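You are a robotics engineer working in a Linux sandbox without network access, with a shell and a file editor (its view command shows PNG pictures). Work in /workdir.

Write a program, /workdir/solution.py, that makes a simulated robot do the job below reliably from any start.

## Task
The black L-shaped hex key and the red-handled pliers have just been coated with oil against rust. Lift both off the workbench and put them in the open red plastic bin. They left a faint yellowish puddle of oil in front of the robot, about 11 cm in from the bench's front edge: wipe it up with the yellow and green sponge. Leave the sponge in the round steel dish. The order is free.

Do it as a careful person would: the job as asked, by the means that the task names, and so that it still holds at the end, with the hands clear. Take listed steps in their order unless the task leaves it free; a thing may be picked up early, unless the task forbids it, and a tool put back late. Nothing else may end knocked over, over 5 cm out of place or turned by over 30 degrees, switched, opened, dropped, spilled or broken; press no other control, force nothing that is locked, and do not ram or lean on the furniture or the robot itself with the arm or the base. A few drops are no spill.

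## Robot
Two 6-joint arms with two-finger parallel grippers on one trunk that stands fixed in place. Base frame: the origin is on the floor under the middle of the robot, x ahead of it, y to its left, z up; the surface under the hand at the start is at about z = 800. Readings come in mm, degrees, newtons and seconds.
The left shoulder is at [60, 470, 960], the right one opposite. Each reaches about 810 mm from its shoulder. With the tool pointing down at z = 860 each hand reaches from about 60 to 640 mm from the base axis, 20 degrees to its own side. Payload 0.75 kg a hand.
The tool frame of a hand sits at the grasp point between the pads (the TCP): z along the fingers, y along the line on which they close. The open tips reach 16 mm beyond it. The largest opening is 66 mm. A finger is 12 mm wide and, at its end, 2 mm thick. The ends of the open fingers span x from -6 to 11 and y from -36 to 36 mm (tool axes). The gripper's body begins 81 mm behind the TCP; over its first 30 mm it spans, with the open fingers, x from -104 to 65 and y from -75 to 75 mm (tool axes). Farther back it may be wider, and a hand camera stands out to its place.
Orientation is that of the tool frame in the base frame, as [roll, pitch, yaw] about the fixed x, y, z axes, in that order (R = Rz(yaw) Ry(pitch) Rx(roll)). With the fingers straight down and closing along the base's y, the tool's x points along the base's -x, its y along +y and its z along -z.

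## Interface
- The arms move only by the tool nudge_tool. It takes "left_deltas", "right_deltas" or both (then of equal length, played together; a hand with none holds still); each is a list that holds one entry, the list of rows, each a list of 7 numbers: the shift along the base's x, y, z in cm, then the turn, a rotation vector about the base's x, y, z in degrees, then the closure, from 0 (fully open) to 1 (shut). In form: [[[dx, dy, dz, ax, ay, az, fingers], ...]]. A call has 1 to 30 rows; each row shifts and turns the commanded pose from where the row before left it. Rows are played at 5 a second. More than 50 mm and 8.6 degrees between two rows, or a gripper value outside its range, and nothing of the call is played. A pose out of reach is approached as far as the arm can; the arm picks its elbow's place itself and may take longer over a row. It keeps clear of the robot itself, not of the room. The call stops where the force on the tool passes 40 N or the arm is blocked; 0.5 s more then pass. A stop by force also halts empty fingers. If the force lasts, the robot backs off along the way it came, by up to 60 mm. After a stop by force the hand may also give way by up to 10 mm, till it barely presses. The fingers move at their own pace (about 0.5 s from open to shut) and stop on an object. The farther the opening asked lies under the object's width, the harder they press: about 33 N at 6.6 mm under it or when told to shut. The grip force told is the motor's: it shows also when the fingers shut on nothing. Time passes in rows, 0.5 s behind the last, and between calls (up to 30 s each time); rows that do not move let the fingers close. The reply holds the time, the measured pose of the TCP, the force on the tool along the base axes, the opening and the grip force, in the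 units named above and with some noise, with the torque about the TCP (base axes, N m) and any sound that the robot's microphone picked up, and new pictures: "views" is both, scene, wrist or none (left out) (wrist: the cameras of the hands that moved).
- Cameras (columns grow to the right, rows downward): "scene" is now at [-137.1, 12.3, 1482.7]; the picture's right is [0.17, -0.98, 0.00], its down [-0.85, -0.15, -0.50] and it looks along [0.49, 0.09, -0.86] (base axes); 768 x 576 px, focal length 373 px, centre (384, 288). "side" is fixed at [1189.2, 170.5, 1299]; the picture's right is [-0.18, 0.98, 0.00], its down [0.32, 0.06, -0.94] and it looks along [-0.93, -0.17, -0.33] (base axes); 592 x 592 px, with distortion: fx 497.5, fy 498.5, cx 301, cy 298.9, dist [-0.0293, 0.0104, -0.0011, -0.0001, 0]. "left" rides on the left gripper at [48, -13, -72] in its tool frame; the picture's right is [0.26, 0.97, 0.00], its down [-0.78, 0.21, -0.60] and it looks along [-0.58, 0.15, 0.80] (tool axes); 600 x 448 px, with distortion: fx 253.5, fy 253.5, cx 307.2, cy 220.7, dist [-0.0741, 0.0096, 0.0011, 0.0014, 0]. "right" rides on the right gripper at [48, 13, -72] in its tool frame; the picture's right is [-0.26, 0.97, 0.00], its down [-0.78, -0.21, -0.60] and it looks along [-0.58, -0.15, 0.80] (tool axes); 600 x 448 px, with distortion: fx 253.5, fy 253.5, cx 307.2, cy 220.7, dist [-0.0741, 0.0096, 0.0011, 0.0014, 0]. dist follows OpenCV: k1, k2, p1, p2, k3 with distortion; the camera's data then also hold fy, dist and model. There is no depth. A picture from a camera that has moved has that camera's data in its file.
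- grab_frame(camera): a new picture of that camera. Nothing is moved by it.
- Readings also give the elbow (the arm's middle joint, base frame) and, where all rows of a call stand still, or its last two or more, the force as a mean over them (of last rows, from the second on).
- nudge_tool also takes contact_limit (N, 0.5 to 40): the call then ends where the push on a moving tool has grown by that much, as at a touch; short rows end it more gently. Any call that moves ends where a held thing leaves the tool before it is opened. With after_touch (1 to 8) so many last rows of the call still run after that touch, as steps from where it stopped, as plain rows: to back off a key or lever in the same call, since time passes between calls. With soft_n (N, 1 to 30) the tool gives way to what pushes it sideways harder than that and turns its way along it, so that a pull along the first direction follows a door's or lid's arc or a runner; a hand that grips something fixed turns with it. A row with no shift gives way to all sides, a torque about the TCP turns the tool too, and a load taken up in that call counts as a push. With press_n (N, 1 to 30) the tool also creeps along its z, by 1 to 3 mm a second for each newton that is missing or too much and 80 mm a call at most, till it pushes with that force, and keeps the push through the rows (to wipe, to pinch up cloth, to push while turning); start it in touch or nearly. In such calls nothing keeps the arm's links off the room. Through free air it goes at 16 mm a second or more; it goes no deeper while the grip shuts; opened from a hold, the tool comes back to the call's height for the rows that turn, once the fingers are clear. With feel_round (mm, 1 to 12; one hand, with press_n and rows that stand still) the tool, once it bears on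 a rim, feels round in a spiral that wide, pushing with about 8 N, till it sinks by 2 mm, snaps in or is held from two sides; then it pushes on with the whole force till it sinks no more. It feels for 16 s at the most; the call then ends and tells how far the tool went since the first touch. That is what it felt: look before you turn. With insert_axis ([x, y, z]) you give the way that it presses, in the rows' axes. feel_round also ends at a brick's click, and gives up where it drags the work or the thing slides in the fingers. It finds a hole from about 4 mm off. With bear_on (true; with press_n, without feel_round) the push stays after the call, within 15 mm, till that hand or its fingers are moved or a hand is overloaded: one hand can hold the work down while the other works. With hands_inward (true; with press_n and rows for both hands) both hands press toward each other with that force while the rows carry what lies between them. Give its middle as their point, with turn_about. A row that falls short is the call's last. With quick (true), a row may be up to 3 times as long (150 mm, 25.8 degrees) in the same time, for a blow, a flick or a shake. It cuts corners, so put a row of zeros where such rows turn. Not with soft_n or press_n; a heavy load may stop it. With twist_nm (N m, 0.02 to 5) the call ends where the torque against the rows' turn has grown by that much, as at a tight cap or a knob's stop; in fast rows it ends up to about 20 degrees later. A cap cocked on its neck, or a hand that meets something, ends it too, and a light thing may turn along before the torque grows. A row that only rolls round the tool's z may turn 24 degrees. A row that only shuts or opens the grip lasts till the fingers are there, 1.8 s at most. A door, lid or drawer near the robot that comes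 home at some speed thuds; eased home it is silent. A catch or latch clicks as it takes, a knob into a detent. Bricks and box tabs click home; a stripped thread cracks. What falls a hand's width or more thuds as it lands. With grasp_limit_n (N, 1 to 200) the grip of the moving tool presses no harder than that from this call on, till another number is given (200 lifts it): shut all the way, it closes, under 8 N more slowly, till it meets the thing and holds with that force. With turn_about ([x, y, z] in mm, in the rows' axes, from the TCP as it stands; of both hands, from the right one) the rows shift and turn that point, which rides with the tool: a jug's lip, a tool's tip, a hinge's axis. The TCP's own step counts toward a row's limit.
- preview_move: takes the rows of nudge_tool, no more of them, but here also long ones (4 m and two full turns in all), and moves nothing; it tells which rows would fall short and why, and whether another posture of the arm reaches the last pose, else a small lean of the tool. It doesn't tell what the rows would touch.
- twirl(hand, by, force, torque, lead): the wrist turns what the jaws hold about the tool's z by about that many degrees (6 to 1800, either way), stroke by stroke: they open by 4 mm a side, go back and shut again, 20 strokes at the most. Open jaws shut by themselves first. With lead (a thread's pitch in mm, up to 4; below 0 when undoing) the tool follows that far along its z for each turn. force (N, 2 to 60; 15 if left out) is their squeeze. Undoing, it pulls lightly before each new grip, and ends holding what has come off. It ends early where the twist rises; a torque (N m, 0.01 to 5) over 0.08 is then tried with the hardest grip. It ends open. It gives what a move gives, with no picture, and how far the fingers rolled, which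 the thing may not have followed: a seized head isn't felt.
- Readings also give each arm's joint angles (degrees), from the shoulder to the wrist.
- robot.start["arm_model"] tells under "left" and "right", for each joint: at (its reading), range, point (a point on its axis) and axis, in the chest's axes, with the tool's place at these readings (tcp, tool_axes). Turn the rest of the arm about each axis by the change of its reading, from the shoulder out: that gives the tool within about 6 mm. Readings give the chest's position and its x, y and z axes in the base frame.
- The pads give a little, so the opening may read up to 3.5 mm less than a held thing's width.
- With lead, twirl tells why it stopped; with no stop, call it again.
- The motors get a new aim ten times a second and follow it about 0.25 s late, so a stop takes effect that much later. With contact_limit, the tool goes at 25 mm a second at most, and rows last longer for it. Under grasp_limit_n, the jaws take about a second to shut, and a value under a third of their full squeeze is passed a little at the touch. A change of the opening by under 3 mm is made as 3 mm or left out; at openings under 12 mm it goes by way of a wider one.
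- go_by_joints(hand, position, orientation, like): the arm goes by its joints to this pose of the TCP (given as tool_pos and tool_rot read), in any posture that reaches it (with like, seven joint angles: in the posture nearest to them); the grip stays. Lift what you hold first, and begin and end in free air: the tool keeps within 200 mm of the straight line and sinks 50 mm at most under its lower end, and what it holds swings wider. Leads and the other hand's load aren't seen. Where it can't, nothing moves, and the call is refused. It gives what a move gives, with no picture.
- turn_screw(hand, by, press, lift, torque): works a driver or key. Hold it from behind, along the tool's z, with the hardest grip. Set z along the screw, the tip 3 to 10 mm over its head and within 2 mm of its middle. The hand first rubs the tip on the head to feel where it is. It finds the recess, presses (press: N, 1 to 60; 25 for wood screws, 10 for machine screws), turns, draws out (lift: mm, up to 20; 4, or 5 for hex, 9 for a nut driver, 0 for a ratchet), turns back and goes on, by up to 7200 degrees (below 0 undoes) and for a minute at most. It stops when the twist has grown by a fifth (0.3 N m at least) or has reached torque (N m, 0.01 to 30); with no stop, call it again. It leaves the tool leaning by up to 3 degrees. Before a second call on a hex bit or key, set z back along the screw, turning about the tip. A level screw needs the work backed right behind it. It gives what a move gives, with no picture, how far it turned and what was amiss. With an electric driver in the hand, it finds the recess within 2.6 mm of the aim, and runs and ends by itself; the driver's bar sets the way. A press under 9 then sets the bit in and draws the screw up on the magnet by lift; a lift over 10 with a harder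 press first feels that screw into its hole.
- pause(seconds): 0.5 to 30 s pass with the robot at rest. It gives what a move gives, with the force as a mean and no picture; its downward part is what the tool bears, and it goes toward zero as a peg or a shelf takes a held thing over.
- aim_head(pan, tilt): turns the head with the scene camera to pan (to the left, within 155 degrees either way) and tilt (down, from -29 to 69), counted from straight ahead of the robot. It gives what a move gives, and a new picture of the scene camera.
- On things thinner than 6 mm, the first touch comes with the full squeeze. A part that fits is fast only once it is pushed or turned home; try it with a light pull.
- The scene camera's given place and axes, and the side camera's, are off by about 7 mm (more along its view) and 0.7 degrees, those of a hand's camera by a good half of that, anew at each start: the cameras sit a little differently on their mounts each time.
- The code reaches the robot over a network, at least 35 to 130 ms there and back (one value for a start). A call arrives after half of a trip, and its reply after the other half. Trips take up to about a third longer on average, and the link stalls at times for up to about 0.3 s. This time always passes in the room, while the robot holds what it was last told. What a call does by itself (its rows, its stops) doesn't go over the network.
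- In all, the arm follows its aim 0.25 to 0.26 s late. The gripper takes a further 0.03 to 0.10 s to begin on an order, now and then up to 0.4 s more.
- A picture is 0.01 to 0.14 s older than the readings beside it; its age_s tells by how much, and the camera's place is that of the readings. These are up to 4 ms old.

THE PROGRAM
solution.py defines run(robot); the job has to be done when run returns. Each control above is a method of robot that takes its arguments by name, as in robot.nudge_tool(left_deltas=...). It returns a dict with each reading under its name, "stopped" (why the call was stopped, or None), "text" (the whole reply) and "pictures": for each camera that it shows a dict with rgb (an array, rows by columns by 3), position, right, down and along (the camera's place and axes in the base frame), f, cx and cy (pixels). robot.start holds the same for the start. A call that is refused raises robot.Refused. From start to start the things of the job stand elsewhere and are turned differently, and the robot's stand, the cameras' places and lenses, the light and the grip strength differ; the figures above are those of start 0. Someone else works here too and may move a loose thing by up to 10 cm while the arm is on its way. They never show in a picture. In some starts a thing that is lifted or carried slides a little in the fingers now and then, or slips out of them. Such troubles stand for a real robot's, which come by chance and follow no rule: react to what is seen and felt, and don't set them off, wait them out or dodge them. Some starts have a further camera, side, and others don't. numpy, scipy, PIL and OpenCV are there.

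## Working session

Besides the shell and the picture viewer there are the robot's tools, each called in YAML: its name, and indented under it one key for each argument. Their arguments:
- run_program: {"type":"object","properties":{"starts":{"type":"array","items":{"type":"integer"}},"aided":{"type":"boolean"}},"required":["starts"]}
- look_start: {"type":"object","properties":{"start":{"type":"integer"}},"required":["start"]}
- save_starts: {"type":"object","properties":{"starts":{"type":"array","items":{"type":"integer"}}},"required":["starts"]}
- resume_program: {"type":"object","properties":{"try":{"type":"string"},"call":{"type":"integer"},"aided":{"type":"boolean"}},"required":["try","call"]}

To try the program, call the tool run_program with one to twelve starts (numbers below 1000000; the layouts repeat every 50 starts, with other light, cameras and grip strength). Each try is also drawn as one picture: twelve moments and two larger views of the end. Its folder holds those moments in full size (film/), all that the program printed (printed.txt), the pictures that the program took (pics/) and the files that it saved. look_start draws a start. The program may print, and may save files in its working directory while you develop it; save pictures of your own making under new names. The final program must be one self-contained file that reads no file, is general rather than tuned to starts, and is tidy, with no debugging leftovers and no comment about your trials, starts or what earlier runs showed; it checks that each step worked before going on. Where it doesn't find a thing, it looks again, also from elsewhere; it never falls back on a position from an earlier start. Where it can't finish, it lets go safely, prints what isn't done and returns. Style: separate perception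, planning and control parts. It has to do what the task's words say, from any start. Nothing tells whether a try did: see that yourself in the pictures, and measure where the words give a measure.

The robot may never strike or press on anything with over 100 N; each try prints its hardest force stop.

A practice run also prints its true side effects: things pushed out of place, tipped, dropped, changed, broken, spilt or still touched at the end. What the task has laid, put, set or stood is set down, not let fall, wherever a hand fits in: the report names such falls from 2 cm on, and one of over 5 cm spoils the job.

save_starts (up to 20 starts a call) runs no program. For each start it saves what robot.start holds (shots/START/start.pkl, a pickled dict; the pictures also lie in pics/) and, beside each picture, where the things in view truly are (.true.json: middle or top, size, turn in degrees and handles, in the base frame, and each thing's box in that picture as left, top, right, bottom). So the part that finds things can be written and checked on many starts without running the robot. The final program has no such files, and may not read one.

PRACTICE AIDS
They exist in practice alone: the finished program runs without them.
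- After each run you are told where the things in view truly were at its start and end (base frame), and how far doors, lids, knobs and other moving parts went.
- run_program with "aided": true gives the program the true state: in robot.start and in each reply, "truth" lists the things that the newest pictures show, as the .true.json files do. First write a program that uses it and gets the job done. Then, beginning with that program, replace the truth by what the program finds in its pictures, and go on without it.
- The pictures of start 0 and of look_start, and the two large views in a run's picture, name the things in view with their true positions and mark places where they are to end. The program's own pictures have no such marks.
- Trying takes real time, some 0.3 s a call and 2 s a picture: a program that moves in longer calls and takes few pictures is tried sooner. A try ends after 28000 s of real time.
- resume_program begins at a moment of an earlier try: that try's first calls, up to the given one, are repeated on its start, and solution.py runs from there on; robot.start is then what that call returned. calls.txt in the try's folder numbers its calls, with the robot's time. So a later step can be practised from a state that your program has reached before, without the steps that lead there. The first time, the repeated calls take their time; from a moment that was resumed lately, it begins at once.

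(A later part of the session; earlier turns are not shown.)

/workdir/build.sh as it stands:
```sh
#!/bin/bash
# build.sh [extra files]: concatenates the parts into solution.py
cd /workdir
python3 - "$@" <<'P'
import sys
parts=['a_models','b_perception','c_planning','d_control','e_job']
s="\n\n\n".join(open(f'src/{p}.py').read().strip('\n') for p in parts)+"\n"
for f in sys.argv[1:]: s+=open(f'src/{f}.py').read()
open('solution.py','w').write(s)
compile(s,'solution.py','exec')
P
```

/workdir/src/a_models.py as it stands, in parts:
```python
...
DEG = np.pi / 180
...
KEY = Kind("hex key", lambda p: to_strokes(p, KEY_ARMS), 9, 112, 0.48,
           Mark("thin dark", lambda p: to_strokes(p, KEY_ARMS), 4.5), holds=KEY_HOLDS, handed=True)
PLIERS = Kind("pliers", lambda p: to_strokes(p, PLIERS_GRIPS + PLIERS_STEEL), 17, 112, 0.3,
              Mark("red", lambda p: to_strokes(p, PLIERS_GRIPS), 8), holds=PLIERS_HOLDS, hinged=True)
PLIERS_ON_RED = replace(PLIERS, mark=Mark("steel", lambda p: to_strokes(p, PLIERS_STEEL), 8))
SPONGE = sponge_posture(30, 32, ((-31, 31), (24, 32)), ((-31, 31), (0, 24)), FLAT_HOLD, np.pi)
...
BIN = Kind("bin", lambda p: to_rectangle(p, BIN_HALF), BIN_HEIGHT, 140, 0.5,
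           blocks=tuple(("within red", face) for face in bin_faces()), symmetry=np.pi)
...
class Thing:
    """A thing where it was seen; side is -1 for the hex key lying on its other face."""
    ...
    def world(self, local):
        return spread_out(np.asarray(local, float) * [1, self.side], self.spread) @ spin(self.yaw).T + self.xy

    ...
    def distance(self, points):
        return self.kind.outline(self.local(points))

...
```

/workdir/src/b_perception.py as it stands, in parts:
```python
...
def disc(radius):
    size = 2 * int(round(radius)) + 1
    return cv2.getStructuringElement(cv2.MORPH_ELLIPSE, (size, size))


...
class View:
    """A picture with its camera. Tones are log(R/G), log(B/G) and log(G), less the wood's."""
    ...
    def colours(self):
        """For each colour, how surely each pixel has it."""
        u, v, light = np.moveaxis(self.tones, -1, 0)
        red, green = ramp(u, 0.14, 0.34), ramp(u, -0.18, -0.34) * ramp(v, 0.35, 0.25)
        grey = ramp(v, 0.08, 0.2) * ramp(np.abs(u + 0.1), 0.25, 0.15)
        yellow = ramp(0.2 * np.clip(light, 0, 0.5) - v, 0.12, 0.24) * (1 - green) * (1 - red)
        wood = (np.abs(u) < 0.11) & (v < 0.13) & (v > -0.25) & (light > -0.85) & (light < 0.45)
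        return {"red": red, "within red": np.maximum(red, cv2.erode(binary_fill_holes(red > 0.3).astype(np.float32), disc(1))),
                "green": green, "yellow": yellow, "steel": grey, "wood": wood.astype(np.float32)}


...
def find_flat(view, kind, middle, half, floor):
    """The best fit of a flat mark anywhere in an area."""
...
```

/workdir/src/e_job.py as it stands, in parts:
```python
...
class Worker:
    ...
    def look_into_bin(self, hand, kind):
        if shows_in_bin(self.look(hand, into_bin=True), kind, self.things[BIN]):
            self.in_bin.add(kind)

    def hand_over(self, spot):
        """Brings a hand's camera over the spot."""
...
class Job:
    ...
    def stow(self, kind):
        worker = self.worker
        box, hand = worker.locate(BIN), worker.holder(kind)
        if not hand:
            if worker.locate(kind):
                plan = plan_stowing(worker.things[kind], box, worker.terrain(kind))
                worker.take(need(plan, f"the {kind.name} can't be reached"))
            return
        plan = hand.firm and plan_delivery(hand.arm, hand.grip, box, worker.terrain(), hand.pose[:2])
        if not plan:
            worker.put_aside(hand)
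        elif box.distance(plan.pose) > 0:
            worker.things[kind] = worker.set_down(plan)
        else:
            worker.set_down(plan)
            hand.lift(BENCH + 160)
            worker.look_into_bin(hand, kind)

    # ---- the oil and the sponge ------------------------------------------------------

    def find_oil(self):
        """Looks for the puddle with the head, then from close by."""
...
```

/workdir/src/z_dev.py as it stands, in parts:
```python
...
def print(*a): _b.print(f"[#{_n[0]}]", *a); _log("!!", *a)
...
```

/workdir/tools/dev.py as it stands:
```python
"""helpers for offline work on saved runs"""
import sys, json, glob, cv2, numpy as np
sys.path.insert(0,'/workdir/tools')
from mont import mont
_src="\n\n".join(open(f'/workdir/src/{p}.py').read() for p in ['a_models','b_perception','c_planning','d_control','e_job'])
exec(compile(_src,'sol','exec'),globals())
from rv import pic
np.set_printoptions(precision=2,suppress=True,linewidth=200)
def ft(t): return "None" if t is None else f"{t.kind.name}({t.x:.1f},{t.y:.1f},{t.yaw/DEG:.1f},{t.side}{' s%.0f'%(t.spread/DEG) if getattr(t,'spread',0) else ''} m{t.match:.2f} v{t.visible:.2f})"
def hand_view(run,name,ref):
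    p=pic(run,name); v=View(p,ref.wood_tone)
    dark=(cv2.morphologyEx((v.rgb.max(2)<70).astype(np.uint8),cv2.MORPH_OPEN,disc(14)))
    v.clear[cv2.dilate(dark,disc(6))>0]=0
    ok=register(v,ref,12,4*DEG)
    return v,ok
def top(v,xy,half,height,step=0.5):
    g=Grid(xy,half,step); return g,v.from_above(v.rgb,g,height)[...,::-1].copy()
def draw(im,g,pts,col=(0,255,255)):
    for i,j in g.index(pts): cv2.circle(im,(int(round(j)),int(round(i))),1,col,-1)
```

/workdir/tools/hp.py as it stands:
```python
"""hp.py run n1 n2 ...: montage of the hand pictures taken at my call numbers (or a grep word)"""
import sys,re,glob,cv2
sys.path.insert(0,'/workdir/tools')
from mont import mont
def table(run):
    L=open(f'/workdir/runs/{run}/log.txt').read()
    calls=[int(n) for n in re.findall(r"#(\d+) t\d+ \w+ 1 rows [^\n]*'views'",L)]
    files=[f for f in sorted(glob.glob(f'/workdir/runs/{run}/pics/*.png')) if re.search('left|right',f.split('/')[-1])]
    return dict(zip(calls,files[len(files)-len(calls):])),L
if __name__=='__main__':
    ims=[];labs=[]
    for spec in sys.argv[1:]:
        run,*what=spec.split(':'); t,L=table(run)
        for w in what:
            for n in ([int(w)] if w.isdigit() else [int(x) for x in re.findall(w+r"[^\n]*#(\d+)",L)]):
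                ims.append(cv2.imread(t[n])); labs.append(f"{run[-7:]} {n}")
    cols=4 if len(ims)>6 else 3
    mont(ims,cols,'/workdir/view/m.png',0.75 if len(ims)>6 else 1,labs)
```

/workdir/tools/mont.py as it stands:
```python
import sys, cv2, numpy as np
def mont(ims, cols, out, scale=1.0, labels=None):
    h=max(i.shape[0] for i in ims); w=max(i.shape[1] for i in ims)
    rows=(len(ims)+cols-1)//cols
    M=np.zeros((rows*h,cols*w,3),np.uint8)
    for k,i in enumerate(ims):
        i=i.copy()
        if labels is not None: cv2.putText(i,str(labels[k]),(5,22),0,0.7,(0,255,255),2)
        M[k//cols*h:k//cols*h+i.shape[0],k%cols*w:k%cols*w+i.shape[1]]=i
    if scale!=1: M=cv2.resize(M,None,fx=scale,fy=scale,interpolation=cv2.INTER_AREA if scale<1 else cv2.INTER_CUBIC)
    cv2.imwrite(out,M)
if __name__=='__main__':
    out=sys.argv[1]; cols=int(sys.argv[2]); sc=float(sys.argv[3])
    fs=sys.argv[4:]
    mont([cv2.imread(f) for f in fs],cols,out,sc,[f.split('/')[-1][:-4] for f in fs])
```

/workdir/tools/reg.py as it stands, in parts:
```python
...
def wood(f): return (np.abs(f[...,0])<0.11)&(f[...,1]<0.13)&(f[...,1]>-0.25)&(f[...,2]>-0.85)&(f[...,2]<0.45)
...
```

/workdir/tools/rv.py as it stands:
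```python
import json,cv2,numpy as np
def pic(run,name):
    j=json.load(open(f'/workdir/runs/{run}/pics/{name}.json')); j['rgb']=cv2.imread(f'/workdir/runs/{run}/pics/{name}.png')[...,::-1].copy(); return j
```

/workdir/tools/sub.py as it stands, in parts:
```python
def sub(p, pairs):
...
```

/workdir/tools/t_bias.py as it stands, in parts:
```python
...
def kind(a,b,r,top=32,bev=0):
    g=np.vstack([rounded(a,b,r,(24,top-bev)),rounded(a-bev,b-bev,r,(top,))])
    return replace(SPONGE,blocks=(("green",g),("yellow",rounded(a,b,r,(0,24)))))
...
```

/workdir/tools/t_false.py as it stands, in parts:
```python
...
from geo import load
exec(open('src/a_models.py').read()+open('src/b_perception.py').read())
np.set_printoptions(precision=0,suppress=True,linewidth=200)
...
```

View /workdir/view/m.png

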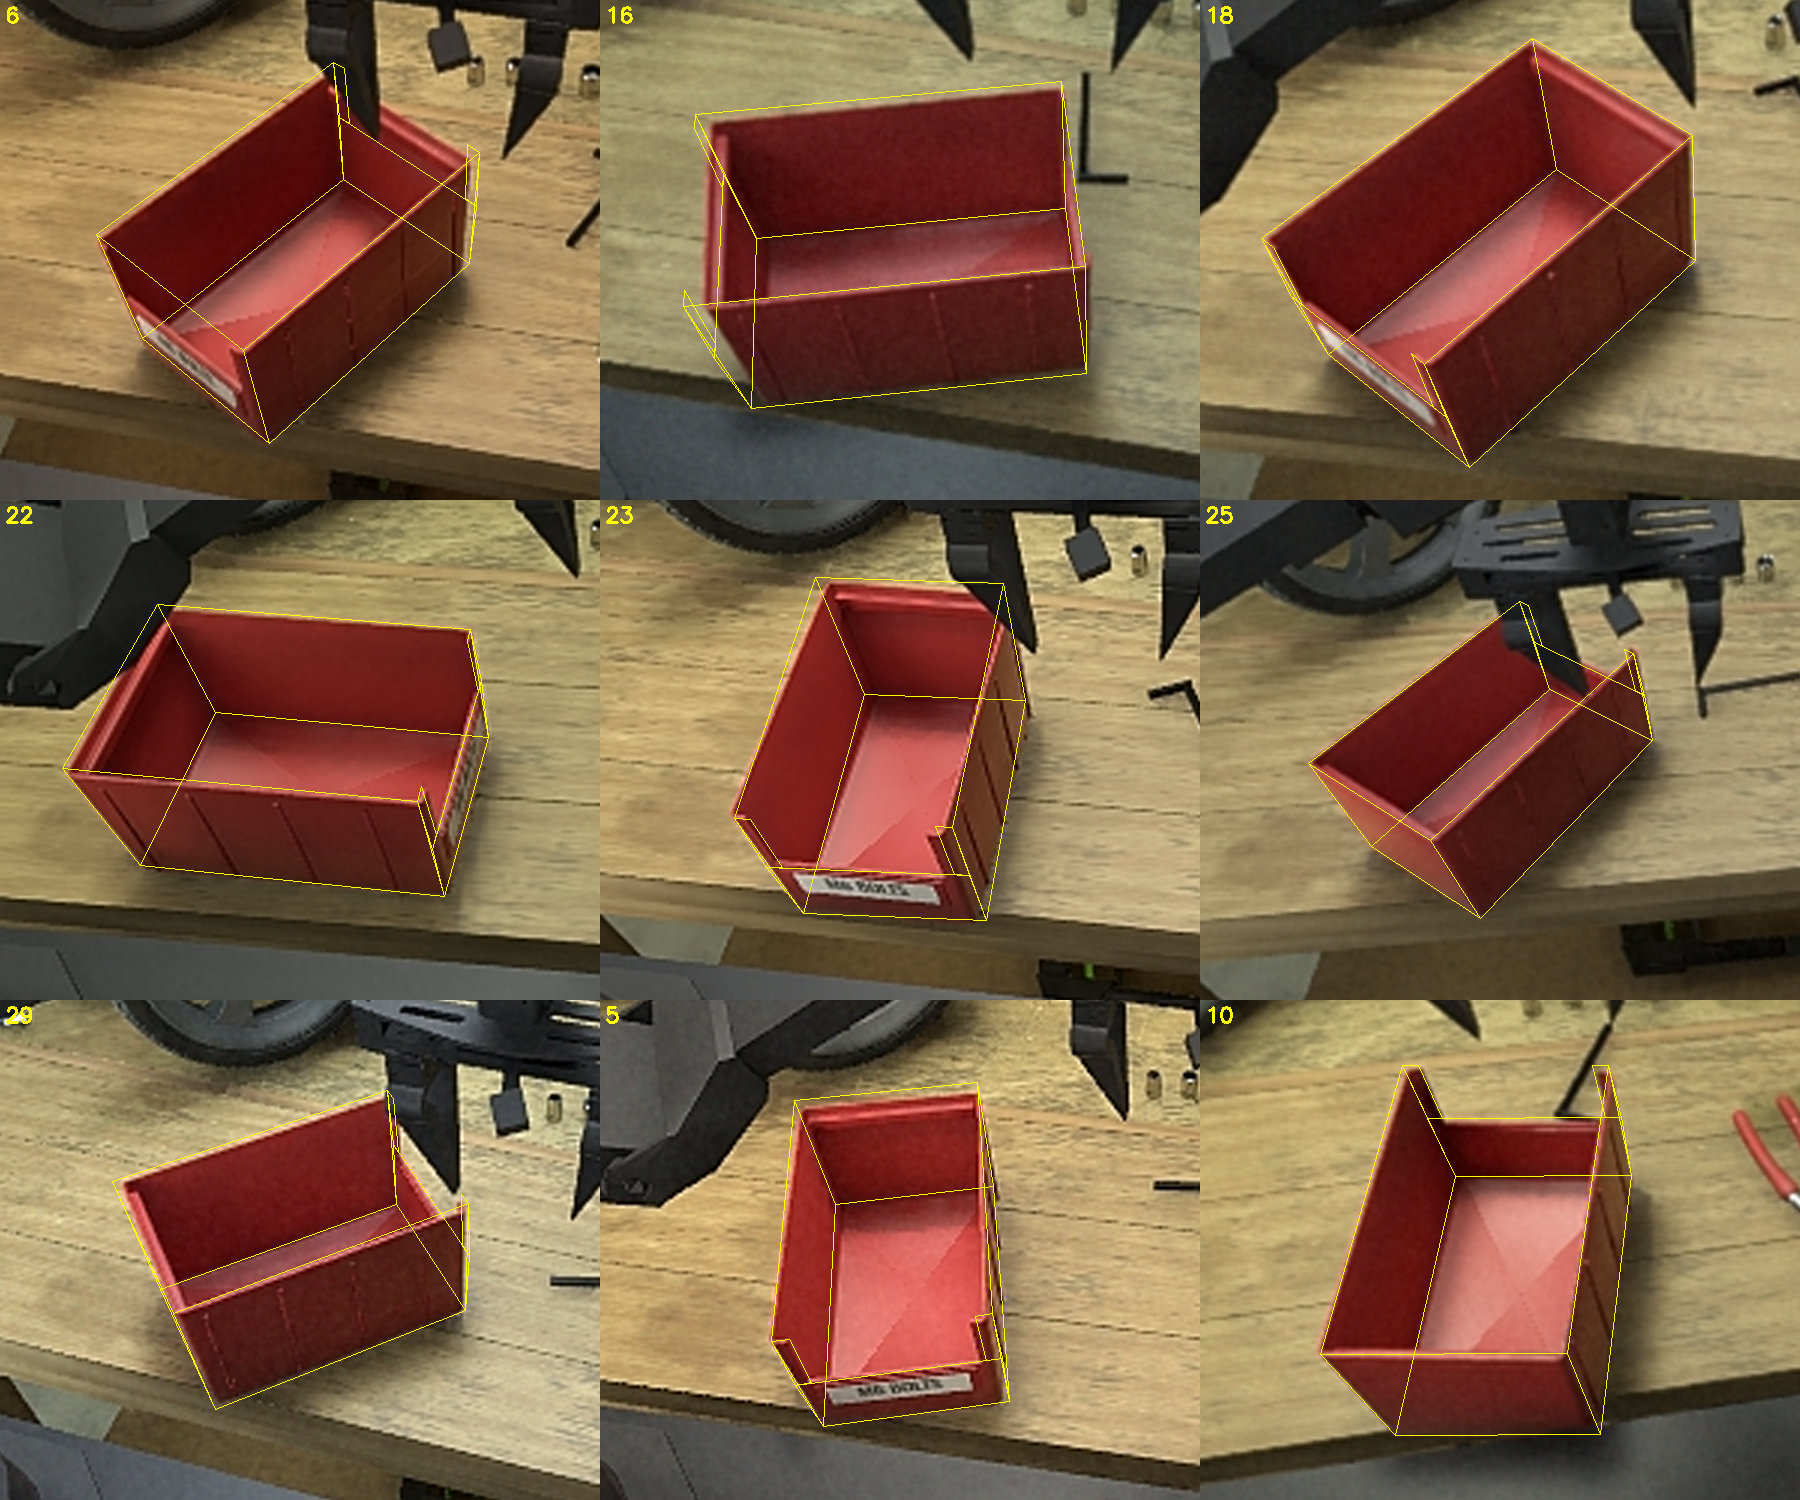

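```bash
cd /workdir && cat > tools/t_inbin.py <<'P'
import sys,re,os; sys.path.insert(0,'/workdir/tools')
from dev import *
from hp import table
for r in sorted(os.listdir('/workdir/runs')):
    if not re.match(r'0(09|1\d|2[01478]|29|[3-9]\d)_start',r) or not os.path.exists(f'/workdir/runs/{r}/log.txt'): continue
    if len(sys.argv)>1 and r<sys.argv[1]: continue
    try: t,L=table(r)
    except Exception as e: continue
    fs=sorted(glob.glob(f'/workdir/runs/{r}/pics/00[3-6]_scene.json'))
    if not fs: continue
    ref=View(pic(r,os.path.basename(fs[0])[:-5]))
    for m in re.finditer(r"#(\d+) t\d+ \w+ 1 rows [^\n]*'views'[^\n]*\n(?:[^#\n]*\n){0,4}?  in bin (hex key|pliers) (\w+) ([^\n]*)",L):
        n=int(m[1]); 
        if n not in t: continue
        b=re.findall(r"-> bin\(([-\d.]+),([-\d.]+),([-\d.]+)",L[:m.start()])[-1]
        box=Thing(BIN,float(b[0]),float(b[1]),float(b[2])*DEG)
        v,ok=hand_view(r,os.path.basename(t[n])[:-4],ref)
        o=[find_flat(v,k,box.xy,90,6) for k in (KEY,PLIERS_ON_RED)]
        print(r,n,m[2],m[3],ok,' '.join(f"{x.kind.name} {x.match*np.sqrt(x.visible):.2f} v{x.visible:.2f} d{box.distance(x.world((45,0))):.0f}" for x in o),flush=True)
P
python3 tools/t_inbin.py
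```

```text
Traceback (most recent call last):
  File "/workdir/tools/t_inbin.py", line 15, in <module>
    b=re.findall(r"-> bin\(([-\d.]+),([-\d.]+),([-\d.]+)",L[:m.start()])[-1]
      ~~~~~~~~~~~~~~~~~~~~~~~~~~~~~~~~~~~~~~~~~~~~~~~~~~~~~~~~~~~~~~~~~~^^^^
IndexError: list index out of range
```

```bash
cd /workdir && sed -i 's/b=re.findall(r"-> bin/b=re.findall(r" bin/' tools/t_inbin.py && python3 tools/t_inbin.py 2>&1 | tail -70
```

```text
009_start1 62 hex key True True hex key 0.78 v0.70 d-73 pliers 0.06 v0.02 d62
009_start1 116 pliers True True hex key 0.57 v0.84 d-74 pliers 0.74 v0.83 d-67
009_start2 65 hex key True True hex key 0.89 v1.00 d-69 pliers -0.00 v0.31 d14
009_start2 183 pliers True True hex key 0.58 v1.00 d-68 pliers 0.81 v0.96 d-57
009_start3 57 hex key True True hex key 0.81 v0.84 d-52 pliers 0.02 v0.19 d-49
009_start4 66 hex key True True hex key 0.64 v0.86 d-65 pliers 0.00 v0.38 d26
009_start4 160 pliers True True hex key 0.52 v1.00 d-70 pliers 0.70 v0.71 d-45
010_start10 66 hex key True True hex key 0.58 v0.79 d-65 pliers 0.00 v0.44 d-10
010_start10 150 pliers False True hex key 0.89 v1.00 d-71 pliers 0.28 v1.00 d25
010_start10 214 pliers True True hex key 0.67 v1.00 d-73 pliers 0.80 v0.98 d-59
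010_start12 63 hex key True True hex key 0.85 v0.85 d-68 pliers 0.00 v0.30 d9
010_start12 184 pliers True True hex key 0.54 v1.00 d-68 pliers 0.78 v1.00 d-66
010_start2 66 hex key True True hex key 0.86 v1.00 d-73 pliers 0.00 v0.39 d18
010_start2 126 pliers True True hex key 0.46 v1.00 d-65 pliers 0.81 v1.00 d-40
010_start24 143 pliers True True hex key 0.17 v0.68 d-68 pliers 0.75 v0.77 d-48
010_start25 65 hex key True True hex key 0.88 v1.00 d-73 pliers 0.03 v0.00 d-11
010_start25 175 pliers True True hex key 0.60 v0.98 d-73 pliers 0.68 v0.70 d-42
010_start3 59 hex key True True hex key 0.80 v0.83 d-51 pliers 0.09 v0.20 d-47
010_start3 116 pliers False True hex key 0.41 v0.78 d-48 pliers 0.07 v0.02 d-46
010_start3 121 pliers True True hex key 0.67 v1.00 d-50 pliers 0.81 v0.95 d-45
018_start10 88 hex key True True hex key 0.56 v0.78 d-67 pliers 0.15 v0.11 d-30
018_start10 197 pliers True True hex key 0.66 v1.00 d-73 pliers 0.72 v0.85 d-51
018_start12 67 hex key True True hex key 0.85 v0.83 d-73 pliers 0.00 v0.36 d8
018_start12 206 pliers True True hex key 0.55 v0.94 d-69 pliers 0.63 v0.80 d-73
018_start2 67 hex key True True hex key 0.87 v1.00 d-70 pliers 0.06 v0.02 d0
018_start2 255 pliers True True hex key 0.61 v0.99 d-72 pliers 0.50 v0.46 d-60
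018_start24 232 hex key True True hex key 0.86 v0.86 d-68 pliers 0.05 v0.01 d90
018_start24 342 pliers True True hex key 0.57 v1.00 d-70 pliers 0.59 v0.77 d-67
018_start25 63 hex key True True hex key 0.88 v1.00 d-62 pliers 0.04 v0.26 d-35
018_start25 202 pliers True True hex key 0.54 v0.88 d-65 pliers 0.53 v0.69 d-72
018_start3 58 hex key True True hex key 0.82 v0.84 d-51 pliers 0.00 v0.42 d9
018_start3 113 pliers True True hex key 0.74 v1.00 d-50 pliers 0.82 v1.00 d-48
020_start24 81 hex key True True hex key 0.91 v1.00 d-68 pliers 0.00 v0.42 d36
020_start24 211 pliers True True hex key 0.60 v1.00 d-69 pliers 0.61 v0.66 d-55
020_start25 78 hex key True True hex key 0.89 v1.00 d-65 pliers 0.00 v0.37 d-10
020_start25 232 pliers True True hex key 0.64 v1.00 d-65 pliers 0.49 v0.46 d-56
020_start3 68 hex key True True hex key 0.83 v0.89 d-50 pliers 0.01 v0.44 d-45
020_start3 139 pliers False True hex key 0.11 v0.19 d-5 pliers 0.07 v0.02 d-70
020_start3 143 pliers True True hex key 0.54 v0.73 d-50 pliers 0.65 v0.66 d-38
021_start0 74 hex key True True hex key 0.92 v1.00 d-72 pliers 0.05 v0.01 d49
021_start0 200 pliers True True hex key 0.69 v1.00 d-74 pliers 0.73 v0.75 d-40
021_start12 72 hex key True True hex key 0.84 v0.80 d-74 pliers 0.05 v0.01 d43
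021_start12 201 pliers True True hex key 0.53 v1.00 d-72 pliers 0.82 v1.00 d-69
021_start2 77 hex key True True hex key 0.85 v1.00 d-73 pliers -0.00 v0.38 d16
021_start2 223 pliers True True hex key 0.60 v1.00 d-74 pliers 0.70 v0.71 d-39
021_start3 70 hex key True True hex key 0.82 v0.84 d-52 pliers 0.11 v0.19 d-52
021_start3 134 pliers True True hex key 0.47 v1.00 d-51 pliers 0.80 v1.00 d-48
021_start5 71 hex key True True hex key 0.79 v0.76 d-69 pliers 0.04 v0.01 d100
021_start5 155 pliers True True hex key 0.51 v1.00 d-65 pliers 0.80 v0.96 d-42
024_start0 75 hex key True True hex key 0.91 v1.00 d-71 pliers 0.01 v0.27 d5
024_start0 199 pliers True True hex key 0.65 v1.00 d-71 pliers 0.70 v0.73 d-44
024_start5 76 hex key True True hex key 0.79 v0.79 d-69 pliers 0.00 v0.34 d-12
024_start5 205 pliers False True hex key 0.51 v0.91 d-68 pliers 0.31 v0.54 d-71
024_start6 80 hex key True True hex key 0.89 v1.00 d-69 pliers 0.42 v0.68 d40
024_start6 322 pliers True True hex key 0.68 v1.00 d-70 pliers 0.60 v0.75 d-74
024_start7 78 hex key True True hex key 0.90 v0.97 d-71 pliers 0.45 v0.60 d61
024_start7 206 pliers True True hex key 0.45 v0.93 d-69 pliers 0.69 v0.73 d-47
024_start8 49 hex key True True hex key 0.75 v1.00 d-44 pliers 0.23 v1.00 d-52
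024_start8 212 pliers True True hex key 0.67 v1.00 d-42 pliers 0.84 v1.00 d-64
024_start9 72 hex key True True hex key 0.86 v1.00 d-51 pliers 0.04 v0.01 d35
024_start9 210 pliers True True hex key 0.60 v1.00 d-50 pliers 0.65 v0.78 d-70
027_start12 76 hex key True True hex key 0.83 v0.80 d-73 pliers 0.00 v0.39 d17
027_start2 78 hex key True True hex key 0.92 v1.00 d-74 pliers 0.00 v0.38 d-20
027_start7 76 hex key True True hex key 0.91 v0.98 d-73 pliers 0.44 v0.67 d60
027_start8 80 hex key True True hex key 0.80 v0.80 d-67 pliers 0.00 v0.45 d49
```

```bash
cd /workdir && python3 - <<'P'
import sys; sys.path.insert(0,'tools')
from sub import sub
sub('src/a_models.py',[('PLIERS_ON_RED = replace(PLIERS, mark=','PLIERS_ON_RED = replace(PLIERS, least_match=0.45, mark=')])
sub('src/b_perception.py',[('''        return {"red": red, "within red": np.maximum(red, cv2.erode(binary_fill_holes(red > 0.3).astype(np.float32), disc(1))),
                "green": green, "yellow": yellow, "steel": grey, "wood": wood.astype(np.float32)}''',
'''        framed = cv2.erode(binary_fill_holes(red > 0.3).astype(np.float32), disc(1))    # as the bin's label is
        return {"red": red, "within red": np.maximum(red, framed), "green": green, "yellow": yellow,
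                "steel": grey, "wood": wood.astype(np.float32)}''')])
sub('src/e_job.py',[('''            worker.look_into_bin(hand, kind)

    # ---- the oil''','''            worker.look_into_bin(hand, kind)
            if kind not in worker.in_bin:
                worker.look_into_bin(worker.hand_over(box.xy), kind)

    # ---- the oil''')])
P
for r in 024_start0 024_start6; do echo == $r; grep -n "^TAKE\|^PUT\|^WIPE\|^SEARCH\|^!!\|STOP\|dent " runs/$r/log.txt | cut -c1-220; done
```

```text
== 024_start0
7:TAKE left hex key at (42, 0) turn 0 lean -16 roll 0 open 38 cost 6.5 [465.7  48.3 801.4] [325.3  -9.1 -13.2]
77:PUT left hex key cost 5.7 [365.  305.  823.2] [382.7   7.4   3.1]
161:TAKE right pliers at (-27, 0) turn 0 lean 0 roll 0 open 66 cost 18.7 [397.5 -83.1 800. ] [-0.5  0.   0. ]
220:PUT right pliers cost 18.6 [313.5 -23.4 800. ] [120.   0.   0.]
271:TAKE left pliers at (-27, 0) turn 180 lean -24 roll 0 open 66 cost 14.5 [312.9 -23.4 802. ] [300.4 -20.7 -12.1]
356:PUT left pliers cost 12.7 [377.7 309.4 837.2] [82.7  0.   0. ]
437:TAKE right sponge at (0, 0) turn 180 lean -8 roll 0 open 66 cost 0.8 [ 266.9 -179.   809. ] [341.2  -2.6  -7.6]
481:  dent 1 #223
502:!! Looking again: a finger landed on the sponge.
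503:TAKE right sponge at (0, 0) turn 180 lean -8 roll 0 open 66 cost 0.8 [ 265.6 -179.1  809. ] [342.1  -2.5  -7.6]
553:  dent -1 #255
574:!! Looking again: a finger landed on the sponge.
575:TAKE right sponge at (0, 0) turn 180 lean -8 roll 0 open 66 cost 0.8 [ 265.  -180.2  809. ] [341.8  -2.5  -7.6]
625:  dent 0 #287
632:  dent 0 #290
643:WIPE right cost 0.0 [275.4 -25.6 809. ] [420.    6.9  -4. ] [[[275.0, -26.0], [406.0, -101.0]], [[258.0, -56.0], [388.0, -132.0]], [[293.0, 5.0], [424.0, -70.0]]]
768:    #358 t518 right 5 rows [29.2 63.  -0. ] {'press_n': 2, 'insert_axis': [0, 0, -1]} -> w 40.6 g 6.9 F [7.6, 17.9, 2.5] STOP stopped in row 5 (right hand): the force on the tool passed its limit at 40 N (the reading
781:PUT right sponge cost 0.5 [ 494.3 -256.   823. ] [390.    4.   -6.9]
876:!! Done.
== 024_start6
7:TAKE left hex key at (42, 0) turn 0 lean 32 roll 0 open 38 cost 12.4 [515.6 -15.6 802.6] [156.1 -13.  -29.3]
78:PUT left hex key cost 6.6 [353.4 223.1 823.7] [614.    9.6  -2.8]
170:TAKE right pliers at (-27, 0) turn 0 lean -8 roll 0 open 66 cost 18.9 [426.6 -86.8 800.7] [-0.4 -0.  -8. ]
233:PUT right pliers cost 18.6 [327.   -6.1 800.7] [105.    7.7   2.1]
284:TAKE left pliers at (-27, 0) turn 180 lean -24 roll 0 open 66 cost 14.5 [326.   -5.9 802. ] [285.2 -23.2  -6.3]
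349:!! Looking again: a close look showed the pliers elsewhere.
350:TAKE left pliers at (10, 0) turn 180 lean -8 roll 4 open 50 cost 25.7 [382.3  27.5 802.4] [284.9  -6.7  -5.9]
425:PUT left pliers cost 8.5 [350.3 218.  842.8] [329.    5.2   8.6]
432:!! Looking again: the pliers slid in the fingers.
433:PUT left pliers cost 0.1 [362.6   9.7 802.4] [255.   -8.8  -1.8]
480:TAKE left pliers at (-27, 0) turn 180 lean -24 roll 0 open 66 cost 14.5 [353.1 -26.5 802. ] [255.1 -23.2   6.2]
506:!! Looking again: something on the bench has moved.
507:TAKE left pliers at (-27, 0) turn 180 lean -24 roll 0 open 66 cost 14.5 [352.8 -31.3 802. ] [259.2 -23.6   4.5]
546:!! Looking again: a close look showed the pliers elsewhere.
547:TAKE left pliers at (10, 0) turn 0 lean -24 roll 0 open 66 cost 27.1 [ 302.2 -119.2  802. ] [284.5 -23.2  -6. ]
567:!! Looking again: something on the bench has moved.
568:TAKE left pliers at (-27, 0) turn 180 lean -24 roll 0 open 66 cost 14.5 [352.1 -31.9 802. ] [260.  -23.6   4.2]
631:PUT left pliers cost 12.7 [370.8 205.6 837.2] [329.   0.   0.]
718:TAKE right sponge at (0, 0) turn 0 lean -16 roll 0 open 66 cost 1.4 [ 367.2 -275.3  809. ] [  3.3   0.9 -16. ]
764:  dent 0 #347
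771:  dent 0 #350
782:WIPE right cost 0.1 [451.9 -98.4 809. ] [ 45.   11.3 -11.3] [[[452.0, -98.0], [341.0, 13.0]], [[428.0, -122.0], [317.0, -11.0]], [[475.0, -75.0], [370.0, 31.0]], [[405.0, -145.0], [294.0, -34.0]]]
867:    #398 t554 right 5 rows [49.2 41.9  0. ] {'press_n': 2, 'insert_axis': [0, 0, -1]} -> w 37.6 g 8.3 F [11.5, 11.0, 1.4] STOP stopped in row 5 (right hand): the force on the tool passed its limit at 40 N (the readin
912:    #421 t594 right 5 rows [47.7 43.7  0. ] {'press_n': 2, 'insert_axis': [0, 0, -1]} -> w 37.6 g 8.2 F [12.1, 10.7, 2.4] STOP stopped in row 5 (right hand): the force on the tool passed its limit at 40 N (the readin
959:PUT right sponge cost 0.5 [ 508.6 -274.8  823. ] [ 30.    8.  -13.9]
1048:!! Done.
```

```bash
cd /workdir && ./build.sh z_dev
```

```text
(no output)
```

run_program:
  starts: [55,11,13,14,15,16]

```text
start 55: the program ran to its end; ended at 518 s after 363 calls; force stops 0; side effects: none; picture: runs/028_start55/film.png
truly, at the start (base frame, mm): hex key middle [511.0, 56.0, 805.0], turned 7.0 degrees; parts bin middle [332.0, 294.0, 862.0], turned -74.0 degrees; pliers middle [401.0, -88.0, 808.0], turned 0.0 degrees; sponge middle [344.0, -291.0, 816.0]; steel parts dish middle [490.0, -250.0, 821.0], turned -90.0 degrees; new pump inlet nut middle [611.0, -107.0, 937.0], turned to -0.0 degrees (shut 0.0, open 360.0); socket middle [615.0, 58.0, 813.0], turned -75.0 degrees; socket middle [619.0, 22.0, 813.0], turned -55.0 degrees; socket middle [619.0, 94.0, 813.0], turned -95.0 degrees; socket middle [615.0, 130.0, 813.0], turned -115.0 degrees
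truly, at the end (base frame, mm): hex key middle [366.0, 313.0, 809.0], turned 46.0 degrees; parts bin middle [332.0, 294.0, 862.0], turned -74.0 degrees; pliers middle [343.0, 310.0, 821.0], turned -163.0 degrees; sponge middle [494.0, -250.0, 830.0]; steel parts dish middle [490.0, -250.0, 821.0], turned -90.0 degrees; right washer wheel middle [635.0, 437.0, 953.0], turned to 0.0 degrees (shut 0.0, open 360.0)
truly, parts that move: new pump inlet nut turns from 0 (shut) to 360 (open) degrees: -0 at the start, -0 to -0 on the way, -0 at the end; right washer wheel turns from 0 (shut) to 360 (open) degrees: 0 at the start, 0 to 0 on the way, 0 at the end; new pump soap barb slides from 0 (shut) to 0 (open) mm: 0 at the start, 0 to 0 on the way, 0 at the end
[#88] Looking again: a close look showed the pliers elsewhere.
[#363] Done.

start 11: the program ran to its end; ended at 499 s after 379 calls; force stops 0; side effects: none; picture: runs/028_start11/film.png
truly, at the start (base frame, mm): hex key middle [604.0, 101.0, 805.0], turned -15.0 degrees; parts bin middle [331.0, 234.0, 862.0], turned 177.0 degrees; pliers middle [432.0, -80.0, 808.0], turned 174.0 degrees; sponge middle [377.0, -194.0, 816.0]; steel parts dish middle [446.0, -340.0, 821.0], turned -4.0 degrees; hose coupler middle [743.0, 696.0, 1169.0], turned -135.0 degrees; new pump inlet nut middle [661.0, -107.0, 937.0], turned to -0.0 degrees (shut 0.0, open 360.0); pump bolt middle [646.0, 738.0, 806.0], turned -138.0 degrees; right washer wheel middle [686.0, 436.0, 953.0], turned to 0.0 degrees (shut 0.0, open 360.0)
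truly, at the end (base frame, mm): hex key middle [326.0, 246.0, 809.0], turned 116.0 degrees; parts bin middle [331.0, 234.0, 862.0], turned 177.0 degrees; pliers middle [324.0, 247.0, 817.0], turned -93.0 degrees; sponge middle [448.0, -335.0, 830.0]; steel parts dish middle [446.0, -340.0, 821.0], turned -4.0 degrees; right washer wheel middle [686.0, 436.0, 953.0], turned to 0.0 degrees (shut 0.0, open 360.0)
truly, parts that move: new pump inlet nut turns from 0 (shut) to 360 (open) degrees: -0 at the start, -0 to -0 on the way, -0 at the end; right washer wheel turns from 0 (shut) to 360 (open) degrees: 0 at the start, 0 to 0 on the way, 0 at the end; new pump soap barb slides from 0 (shut) to 0 (open) mm: 0 at the start, 0 to 0 on the way, 0 at the end
[#28] Looking again: the left hand met something on its way down.
[#379] Done.

start 13: the program ran to its end; ended at 646 s after 479 calls; force stops 0; side effects: none; picture: runs/028_start13/film.png
truly, at the start (base frame, mm): hex key middle [505.0, 9.0, 805.0], turned 96.0 degrees; parts bin middle [360.0, 191.0, 862.0], turned -38.0 degrees; pliers middle [469.0, -120.0, 808.0], turned 93.0 degrees; sponge middle [366.0, -325.0, 816.0]; steel parts dish middle [506.0, -356.0, 821.0], turned -178.0 degrees; new pump inlet nut middle [661.0, -157.0, 937.0], turned to -0.0 degrees (shut 0.0, open 360.0)
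truly, at the end (base frame, mm): hex key middle [427.0, 127.0, 809.0], turned -100.0 degrees; parts bin middle [403.0, 123.0, 862.0], turned -39.0 degrees; pliers middle [422.0, 136.0, 821.0], turned 50.0 degrees; sponge middle [509.0, -356.0, 830.0]; steel parts dish middle [506.0, -356.0, 821.0], turned -178.0 degrees; right washer wheel middle [686.0, 386.0, 953.0], turned to 0.0 degrees (shut 0.0, open 360.0)
truly, parts that move: new pump inlet nut turns from 0 (shut) to 360 (open) degrees: -0 at the start, -0 to -0 on the way, -0 at the end; right washer wheel turns from 0 (shut) to 360 (open) degrees: 0 at the start, 0 to 0 on the way, 0 at the end; new pump soap barb slides from 0 (shut) to 0 (open) mm: 0 at the start, 0 to 0 on the way, 0 at the end
[#8] Looking again: something on the bench has moved.
[#189] Looking again: the pliers slipped out of the fingers.
[#479] Done.

start 14: the program ran to its end; ended at 406 s after 285 calls; force stops 1, the hardest at 40 N; side effects: pliers was let fall 2 cm into its place; picture: runs/028_start14/film.png
truly, at the start (base frame, mm): hex key middle [454.0, 89.0, 805.0], turned 6.0 degrees; parts bin middle [335.0, 251.0, 862.0], turned 88.0 degrees; pliers middle [401.0, -38.0, 808.0], turned 0.0 degrees; sponge middle [289.0, -263.0, 816.0]; steel parts dish middle [434.0, -211.0, 821.0], turned 172.0 degrees; new pump inlet nut middle [611.0, -57.0, 937.0], turned to -0.0 degrees (shut 0.0, open 360.0)
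truly, at the end (base frame, mm): hex key middle [325.0, 259.0, 809.0], turned 31.0 degrees; parts bin middle [330.0, 248.0, 862.0], turned 88.0 degrees; pliers middle [341.0, 260.0, 816.0], turned 179.0 degrees; sponge middle [433.0, -208.0, 830.0]; steel parts dish middle [434.0, -211.0, 821.0], turned 173.0 degrees; right washer wheel middle [635.0, 487.0, 953.0], turned to 0.0 degrees (shut 0.0, open 360.0)
truly, parts that move: new pump inlet nut turns from 0 (shut) to 360 (open) degrees: -0 at the start, -0 to -0 on the way, -0 at the end; right washer wheel turns from 0 (shut) to 360 (open) degrees: 0 at the start, 0 to 0 on the way, 0 at the end; new pump soap barb slides from 0 (shut) to 0 (open) mm: 0 at the start, 0 to 0 on the way, 0 at the end
[#285] Done.

start 15: the program ran to its end; ended at 467 s after 359 calls; force stops 0; side effects: none; picture: runs/028_start15/film.png
truly, at the start (base frame, mm): hex key middle [407.0, 33.0, 805.0], turned 88.0 degrees; parts bin middle [365.0, 290.0, 862.0], turned 169.0 degrees; pliers middle [392.0, -92.0, 808.0], turned -152.0 degrees; sponge middle [303.0, -235.0, 816.0]; steel parts dish middle [490.0, -250.0, 821.0], turned -90.0 degrees; new pump inlet nut middle [611.0, -107.0, 937.0], turned to -0.0 degrees (shut 0.0, open 360.0); socket middle [615.0, 58.0, 813.0], turned -75.0 degrees
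truly, at the end (base frame, mm): hex key middle [359.0, 287.0, 809.0], turned 108.0 degrees; parts bin middle [365.0, 290.0, 862.0], turned 169.0 degrees; pliers middle [371.0, 289.0, 819.0], turned 79.0 degrees; sponge middle [490.0, -248.0, 830.0]; steel parts dish middle [490.0, -250.0, 821.0], turned -90.0 degrees; right washer wheel middle [636.0, 436.0, 953.0], turned to 0.0 degrees (shut 0.0, open 360.0)
truly, parts that move: new pump inlet nut turns from 0 (shut) to 360 (open) degrees: -0 at the start, -0 to -0 on the way, -0 at the end; right washer wheel turns from 0 (shut) to 360 (open) degrees: 0 at the start, 0 to 0 on the way, 0 at the end; new pump soap barb slides from 0 (shut) to 0 (open) mm: 0 at the start, 0 to 0 on the way, 0 at the end
[#146] Looking again: a close look showed the pliers elsewhere.
[#359] Done.

start 16: the program ran to its end; ended at 383 s after 295 calls; force stops 2, the hardest at 40 N; side effects: pliers was let fall 2 cm into its place; picture: runs/028_start16/film.png
truly, at the start (base frame, mm): hex key middle [487.0, 134.0, 805.0], turned -81.0 degrees; parts bin middle [302.0, 235.0, 862.0], turned 18.0 degrees; pliers middle [415.0, -13.0, 808.0], turned 175.0 degrees; sponge middle [314.0, -132.0, 816.0]; steel parts dish middle [490.0, -200.0, 821.0], turned -90.0 degrees; new pump inlet nut middle [611.0, -57.0, 937.0], turned to -0.0 degrees (shut 0.0, open 360.0)
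truly, at the end (base frame, mm): hex key middle [299.0, 236.0, 809.0], turned 138.0 degrees; parts bin middle [302.0, 235.0, 862.0], turned 18.0 degrees; pliers middle [308.0, 242.0, 819.0], turned 110.0 degrees; sponge middle [488.0, -197.0, 830.0]; steel parts dish middle [490.0, -200.0, 821.0], turned -90.0 degrees; right washer wheel middle [636.0, 486.0, 953.0], turned to 0.0 degrees (shut 0.0, open 360.0)
truly, parts that move: new pump inlet nut turns from 0 (shut) to 360 (open) degrees: -0 at the start, -0 to -0 on the way, -0 at the end; right washer wheel turns from 0 (shut) to 360 (open) degrees: 0 at the start, 0 to 0 on the way, 0 at the end; new pump soap barb slides from 0 (shut) to 0 (open) mm: 0 at the start, 0 to 0 on the way, 0 at the end
[#295] Done.
```

```bash
cd /workdir && cat > tools/brief.sh <<'P'
#!/bin/bash
for r in "$@"; do for d in /workdir/runs/$r*; do echo "== $(basename $d)"; grep "^TAKE\|^PUT\|^WIPE\|^SEARCH\|^!!\|STOP\|dent -\?1\|oil left\|puddle\|hangs True\|in bin.*False" $d/log.txt | sed 's/(the readings.*//; s/stopped in row//' | cut -c1-${W:-170}; done; done
P
chmod +x tools/brief.sh; tools/brief.sh 028_start11 028_start14 028_start16; grep -h "oil left\|puddle" runs/028*/log.txt
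```

```text
== 028_start11
TAKE left hex key at (42, 0) turn 180 lean -16 roll 16 open 38 cost 10.2 [582.  110.9 806.6] [254.9 -19.6 -11.3]
!! Looking again: the left hand met something on its way down.
TAKE left hex key at (42, 0) turn 180 lean -16 roll 16 open 38 cost 10.9 [584.3 108.6 806.6] [254.8 -19.6 -11.2]
PUT left hex key cost 3.9 [342.3 255.4 824.5] [386.5   4.5  -9. ]
TAKE right pliers at (-27, 0) turn 180 lean -8 roll 0 open 66 cost 19.4 [438.8 -75.1 800.7] [354.4  -0.8  -8. ]
PUT right pliers cost 18.7 [340.    7.  800.7] [450.   8.  -0.]
TAKE left pliers at (-27, 0) turn 0 lean -16 roll 0 open 66 cost 11.5 [340.5   7.6 801.4] [-90. -16.  -0.]
PUT left pliers cost 10.7 [330.4 256.2 834. ] [266.5   0.    0. ]
  puddle [ 496.  -102.3] area 5276 strength 0.080
TAKE right sponge at (0, 0) turn 0 lean -16 roll 0 open 66 cost 1.8 [ 373.9 -181.2  809. ] [ 27.3   7.3 -14.2]
WIPE right cost 0.4 [ 526.  -119.7  809. ] [60.  13.9 -8. ] [[[526.0, -120.0], [436.0, -68.0]], [[532.0, -157.0], [422.0, -93.0]], [[527.0, -86.0], [451.0, -43.0]]]
PUT right sponge cost 0.5 [ 441.5 -325.7  823. ] [ 15.    4.1 -15.5]
  oil left 0 mm2; film max 0.017 mean -0.002 of 0.080
!! Done.
== 028_start14
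TAKE left hex key at (42, 0) turn 180 lean -8 roll 0 open 38 cost 4.7 [443.7  76.4 800.7] [276.2  -8.   -0.9]
PUT left hex key cost 4.4 [319.3 243.2 807. ] [298.6  -8.8  -4.8]
TAKE left pliers at (-27, 0) turn 180 lean 32 roll 0 open 66 cost 15.1 [396.2 -31.6 802.6] [180.   0. -32.]
PUT left pliers cost 11.3 [349.6 254.5 843.5] [-1.4  0.2 10. ]
  puddle [337.3 -16.4] area 6184 strength 0.104
TAKE right sponge at (0, 0) turn 0 lean -8 roll 0 open 66 cost 0.9 [ 292.8 -269.   809. ] [89.5  8.  -0.1]
WIPE right cost 0.2 [416.2 -59.6 809. ] [60.   6.9 -4. ] [[[416.0, -60.0], [277.0, 21.0]], [[373.0, -73.0], [260.0, -8.0]], [[433.0, -31.0], [293.0, 50.0]]]
    #201 t290 right 5 rows [56.8 42.8 -0. ] {'press_n': 2, 'insert_axis': [0, 0, -1]} -> w 42.6 g 6.5 F [11.7, 13.7, 1.7] STOP  4 (right hand): the force on the tool pass
PUT right sponge cost 0.5 [ 438.4 -216.4  823. ] [30.   4.  -6.9]
  oil left 0 mm2; film max 0.007 mean -0.001 of 0.104
!! Done.
== 028_start16
TAKE left hex key at (58, 0) turn 0 lean 0 roll 0 open 38 cost 5.9 [480.2 150.7 800. ] [9.4 0.  0. ]
PUT left hex key cost 4.8 [297.5 212.7 809.1] [227.6   0.    0. ]
TAKE left pliers at (-27, 0) turn 180 lean -24 roll 0 open 66 cost 15.4 [416.1 -17.  802. ] [355.7  -1.8 -23.9]
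PUT left pliers cost 12.7 [301.4 220.2 837.2] [287.6   0.    0. ]
  puddle [474.2 -41.8] area 4952 strength 0.089
TAKE right sponge at (0, 0) turn 180 lean -32 roll 0 open 66 cost 11.9 [ 309.1 -125.6  809. ] [320.3 -20.4 -24.6]
WIPE right cost 8.2 [418.7  -8.  809. ] [420.   27.7 -16. ] [[[419.0, -8.0], [505.0, -58.0]], [[407.0, -28.0], [433.0, -44.0]], [[430.0, 12.0], [497.0, -26.0]]]
    #205 t274 right 4 rows [16.9 43.7  0. ] {'press_n': 2, 'insert_axis': [0, 0, -1]} -> w 41.9 g 7.4 F [11.6, 13.1, 1.2] STOP  3 (right hand): the force on the tool pass
    #224 t302 right 4 rows [12.2 47.5  0. ] {'press_n': 2, 'insert_axis': [0, 0, -1]} -> w 39.1 g 8.4 F [11.6, 14.7, 1.0] STOP  4 (right hand): the force on the tool pass
PUT right sponge cost 0.5 [ 476.8 -189.3  823. ] [390.   16.  -27.7]
  oil left 0 mm2; film max 0.013 mean 0.001 of 0.089
!! Done.
  puddle [ 496.  -102.3] area 5276 strength 0.080
  oil left 0 mm2; film max 0.017 mean -0.002 of 0.080
  puddle [ 441.5 -183. ] area 6084 strength 0.091
  oil left 0 mm2; film max 0.016 mean 0.002 of 0.091
  puddle [337.3 -16.4] area 6184 strength 0.104
  oil left 0 mm2; film max 0.007 mean -0.001 of 0.104
  puddle [473.4 -84. ] area 5748 strength 0.095
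  oil left 0 mm2; film max 0.008 mean -0.001 of 0.095
  puddle [474.2 -41.8] area 4952 strength 0.089
  oil left 0 mm2; film max 0.013 mean 0.001 of 0.089
  puddle [345.8 -53.2] area 7320 strength 0.090
  oil left 0 mm2; film max 0.008 mean -0.001 of 0.090
```

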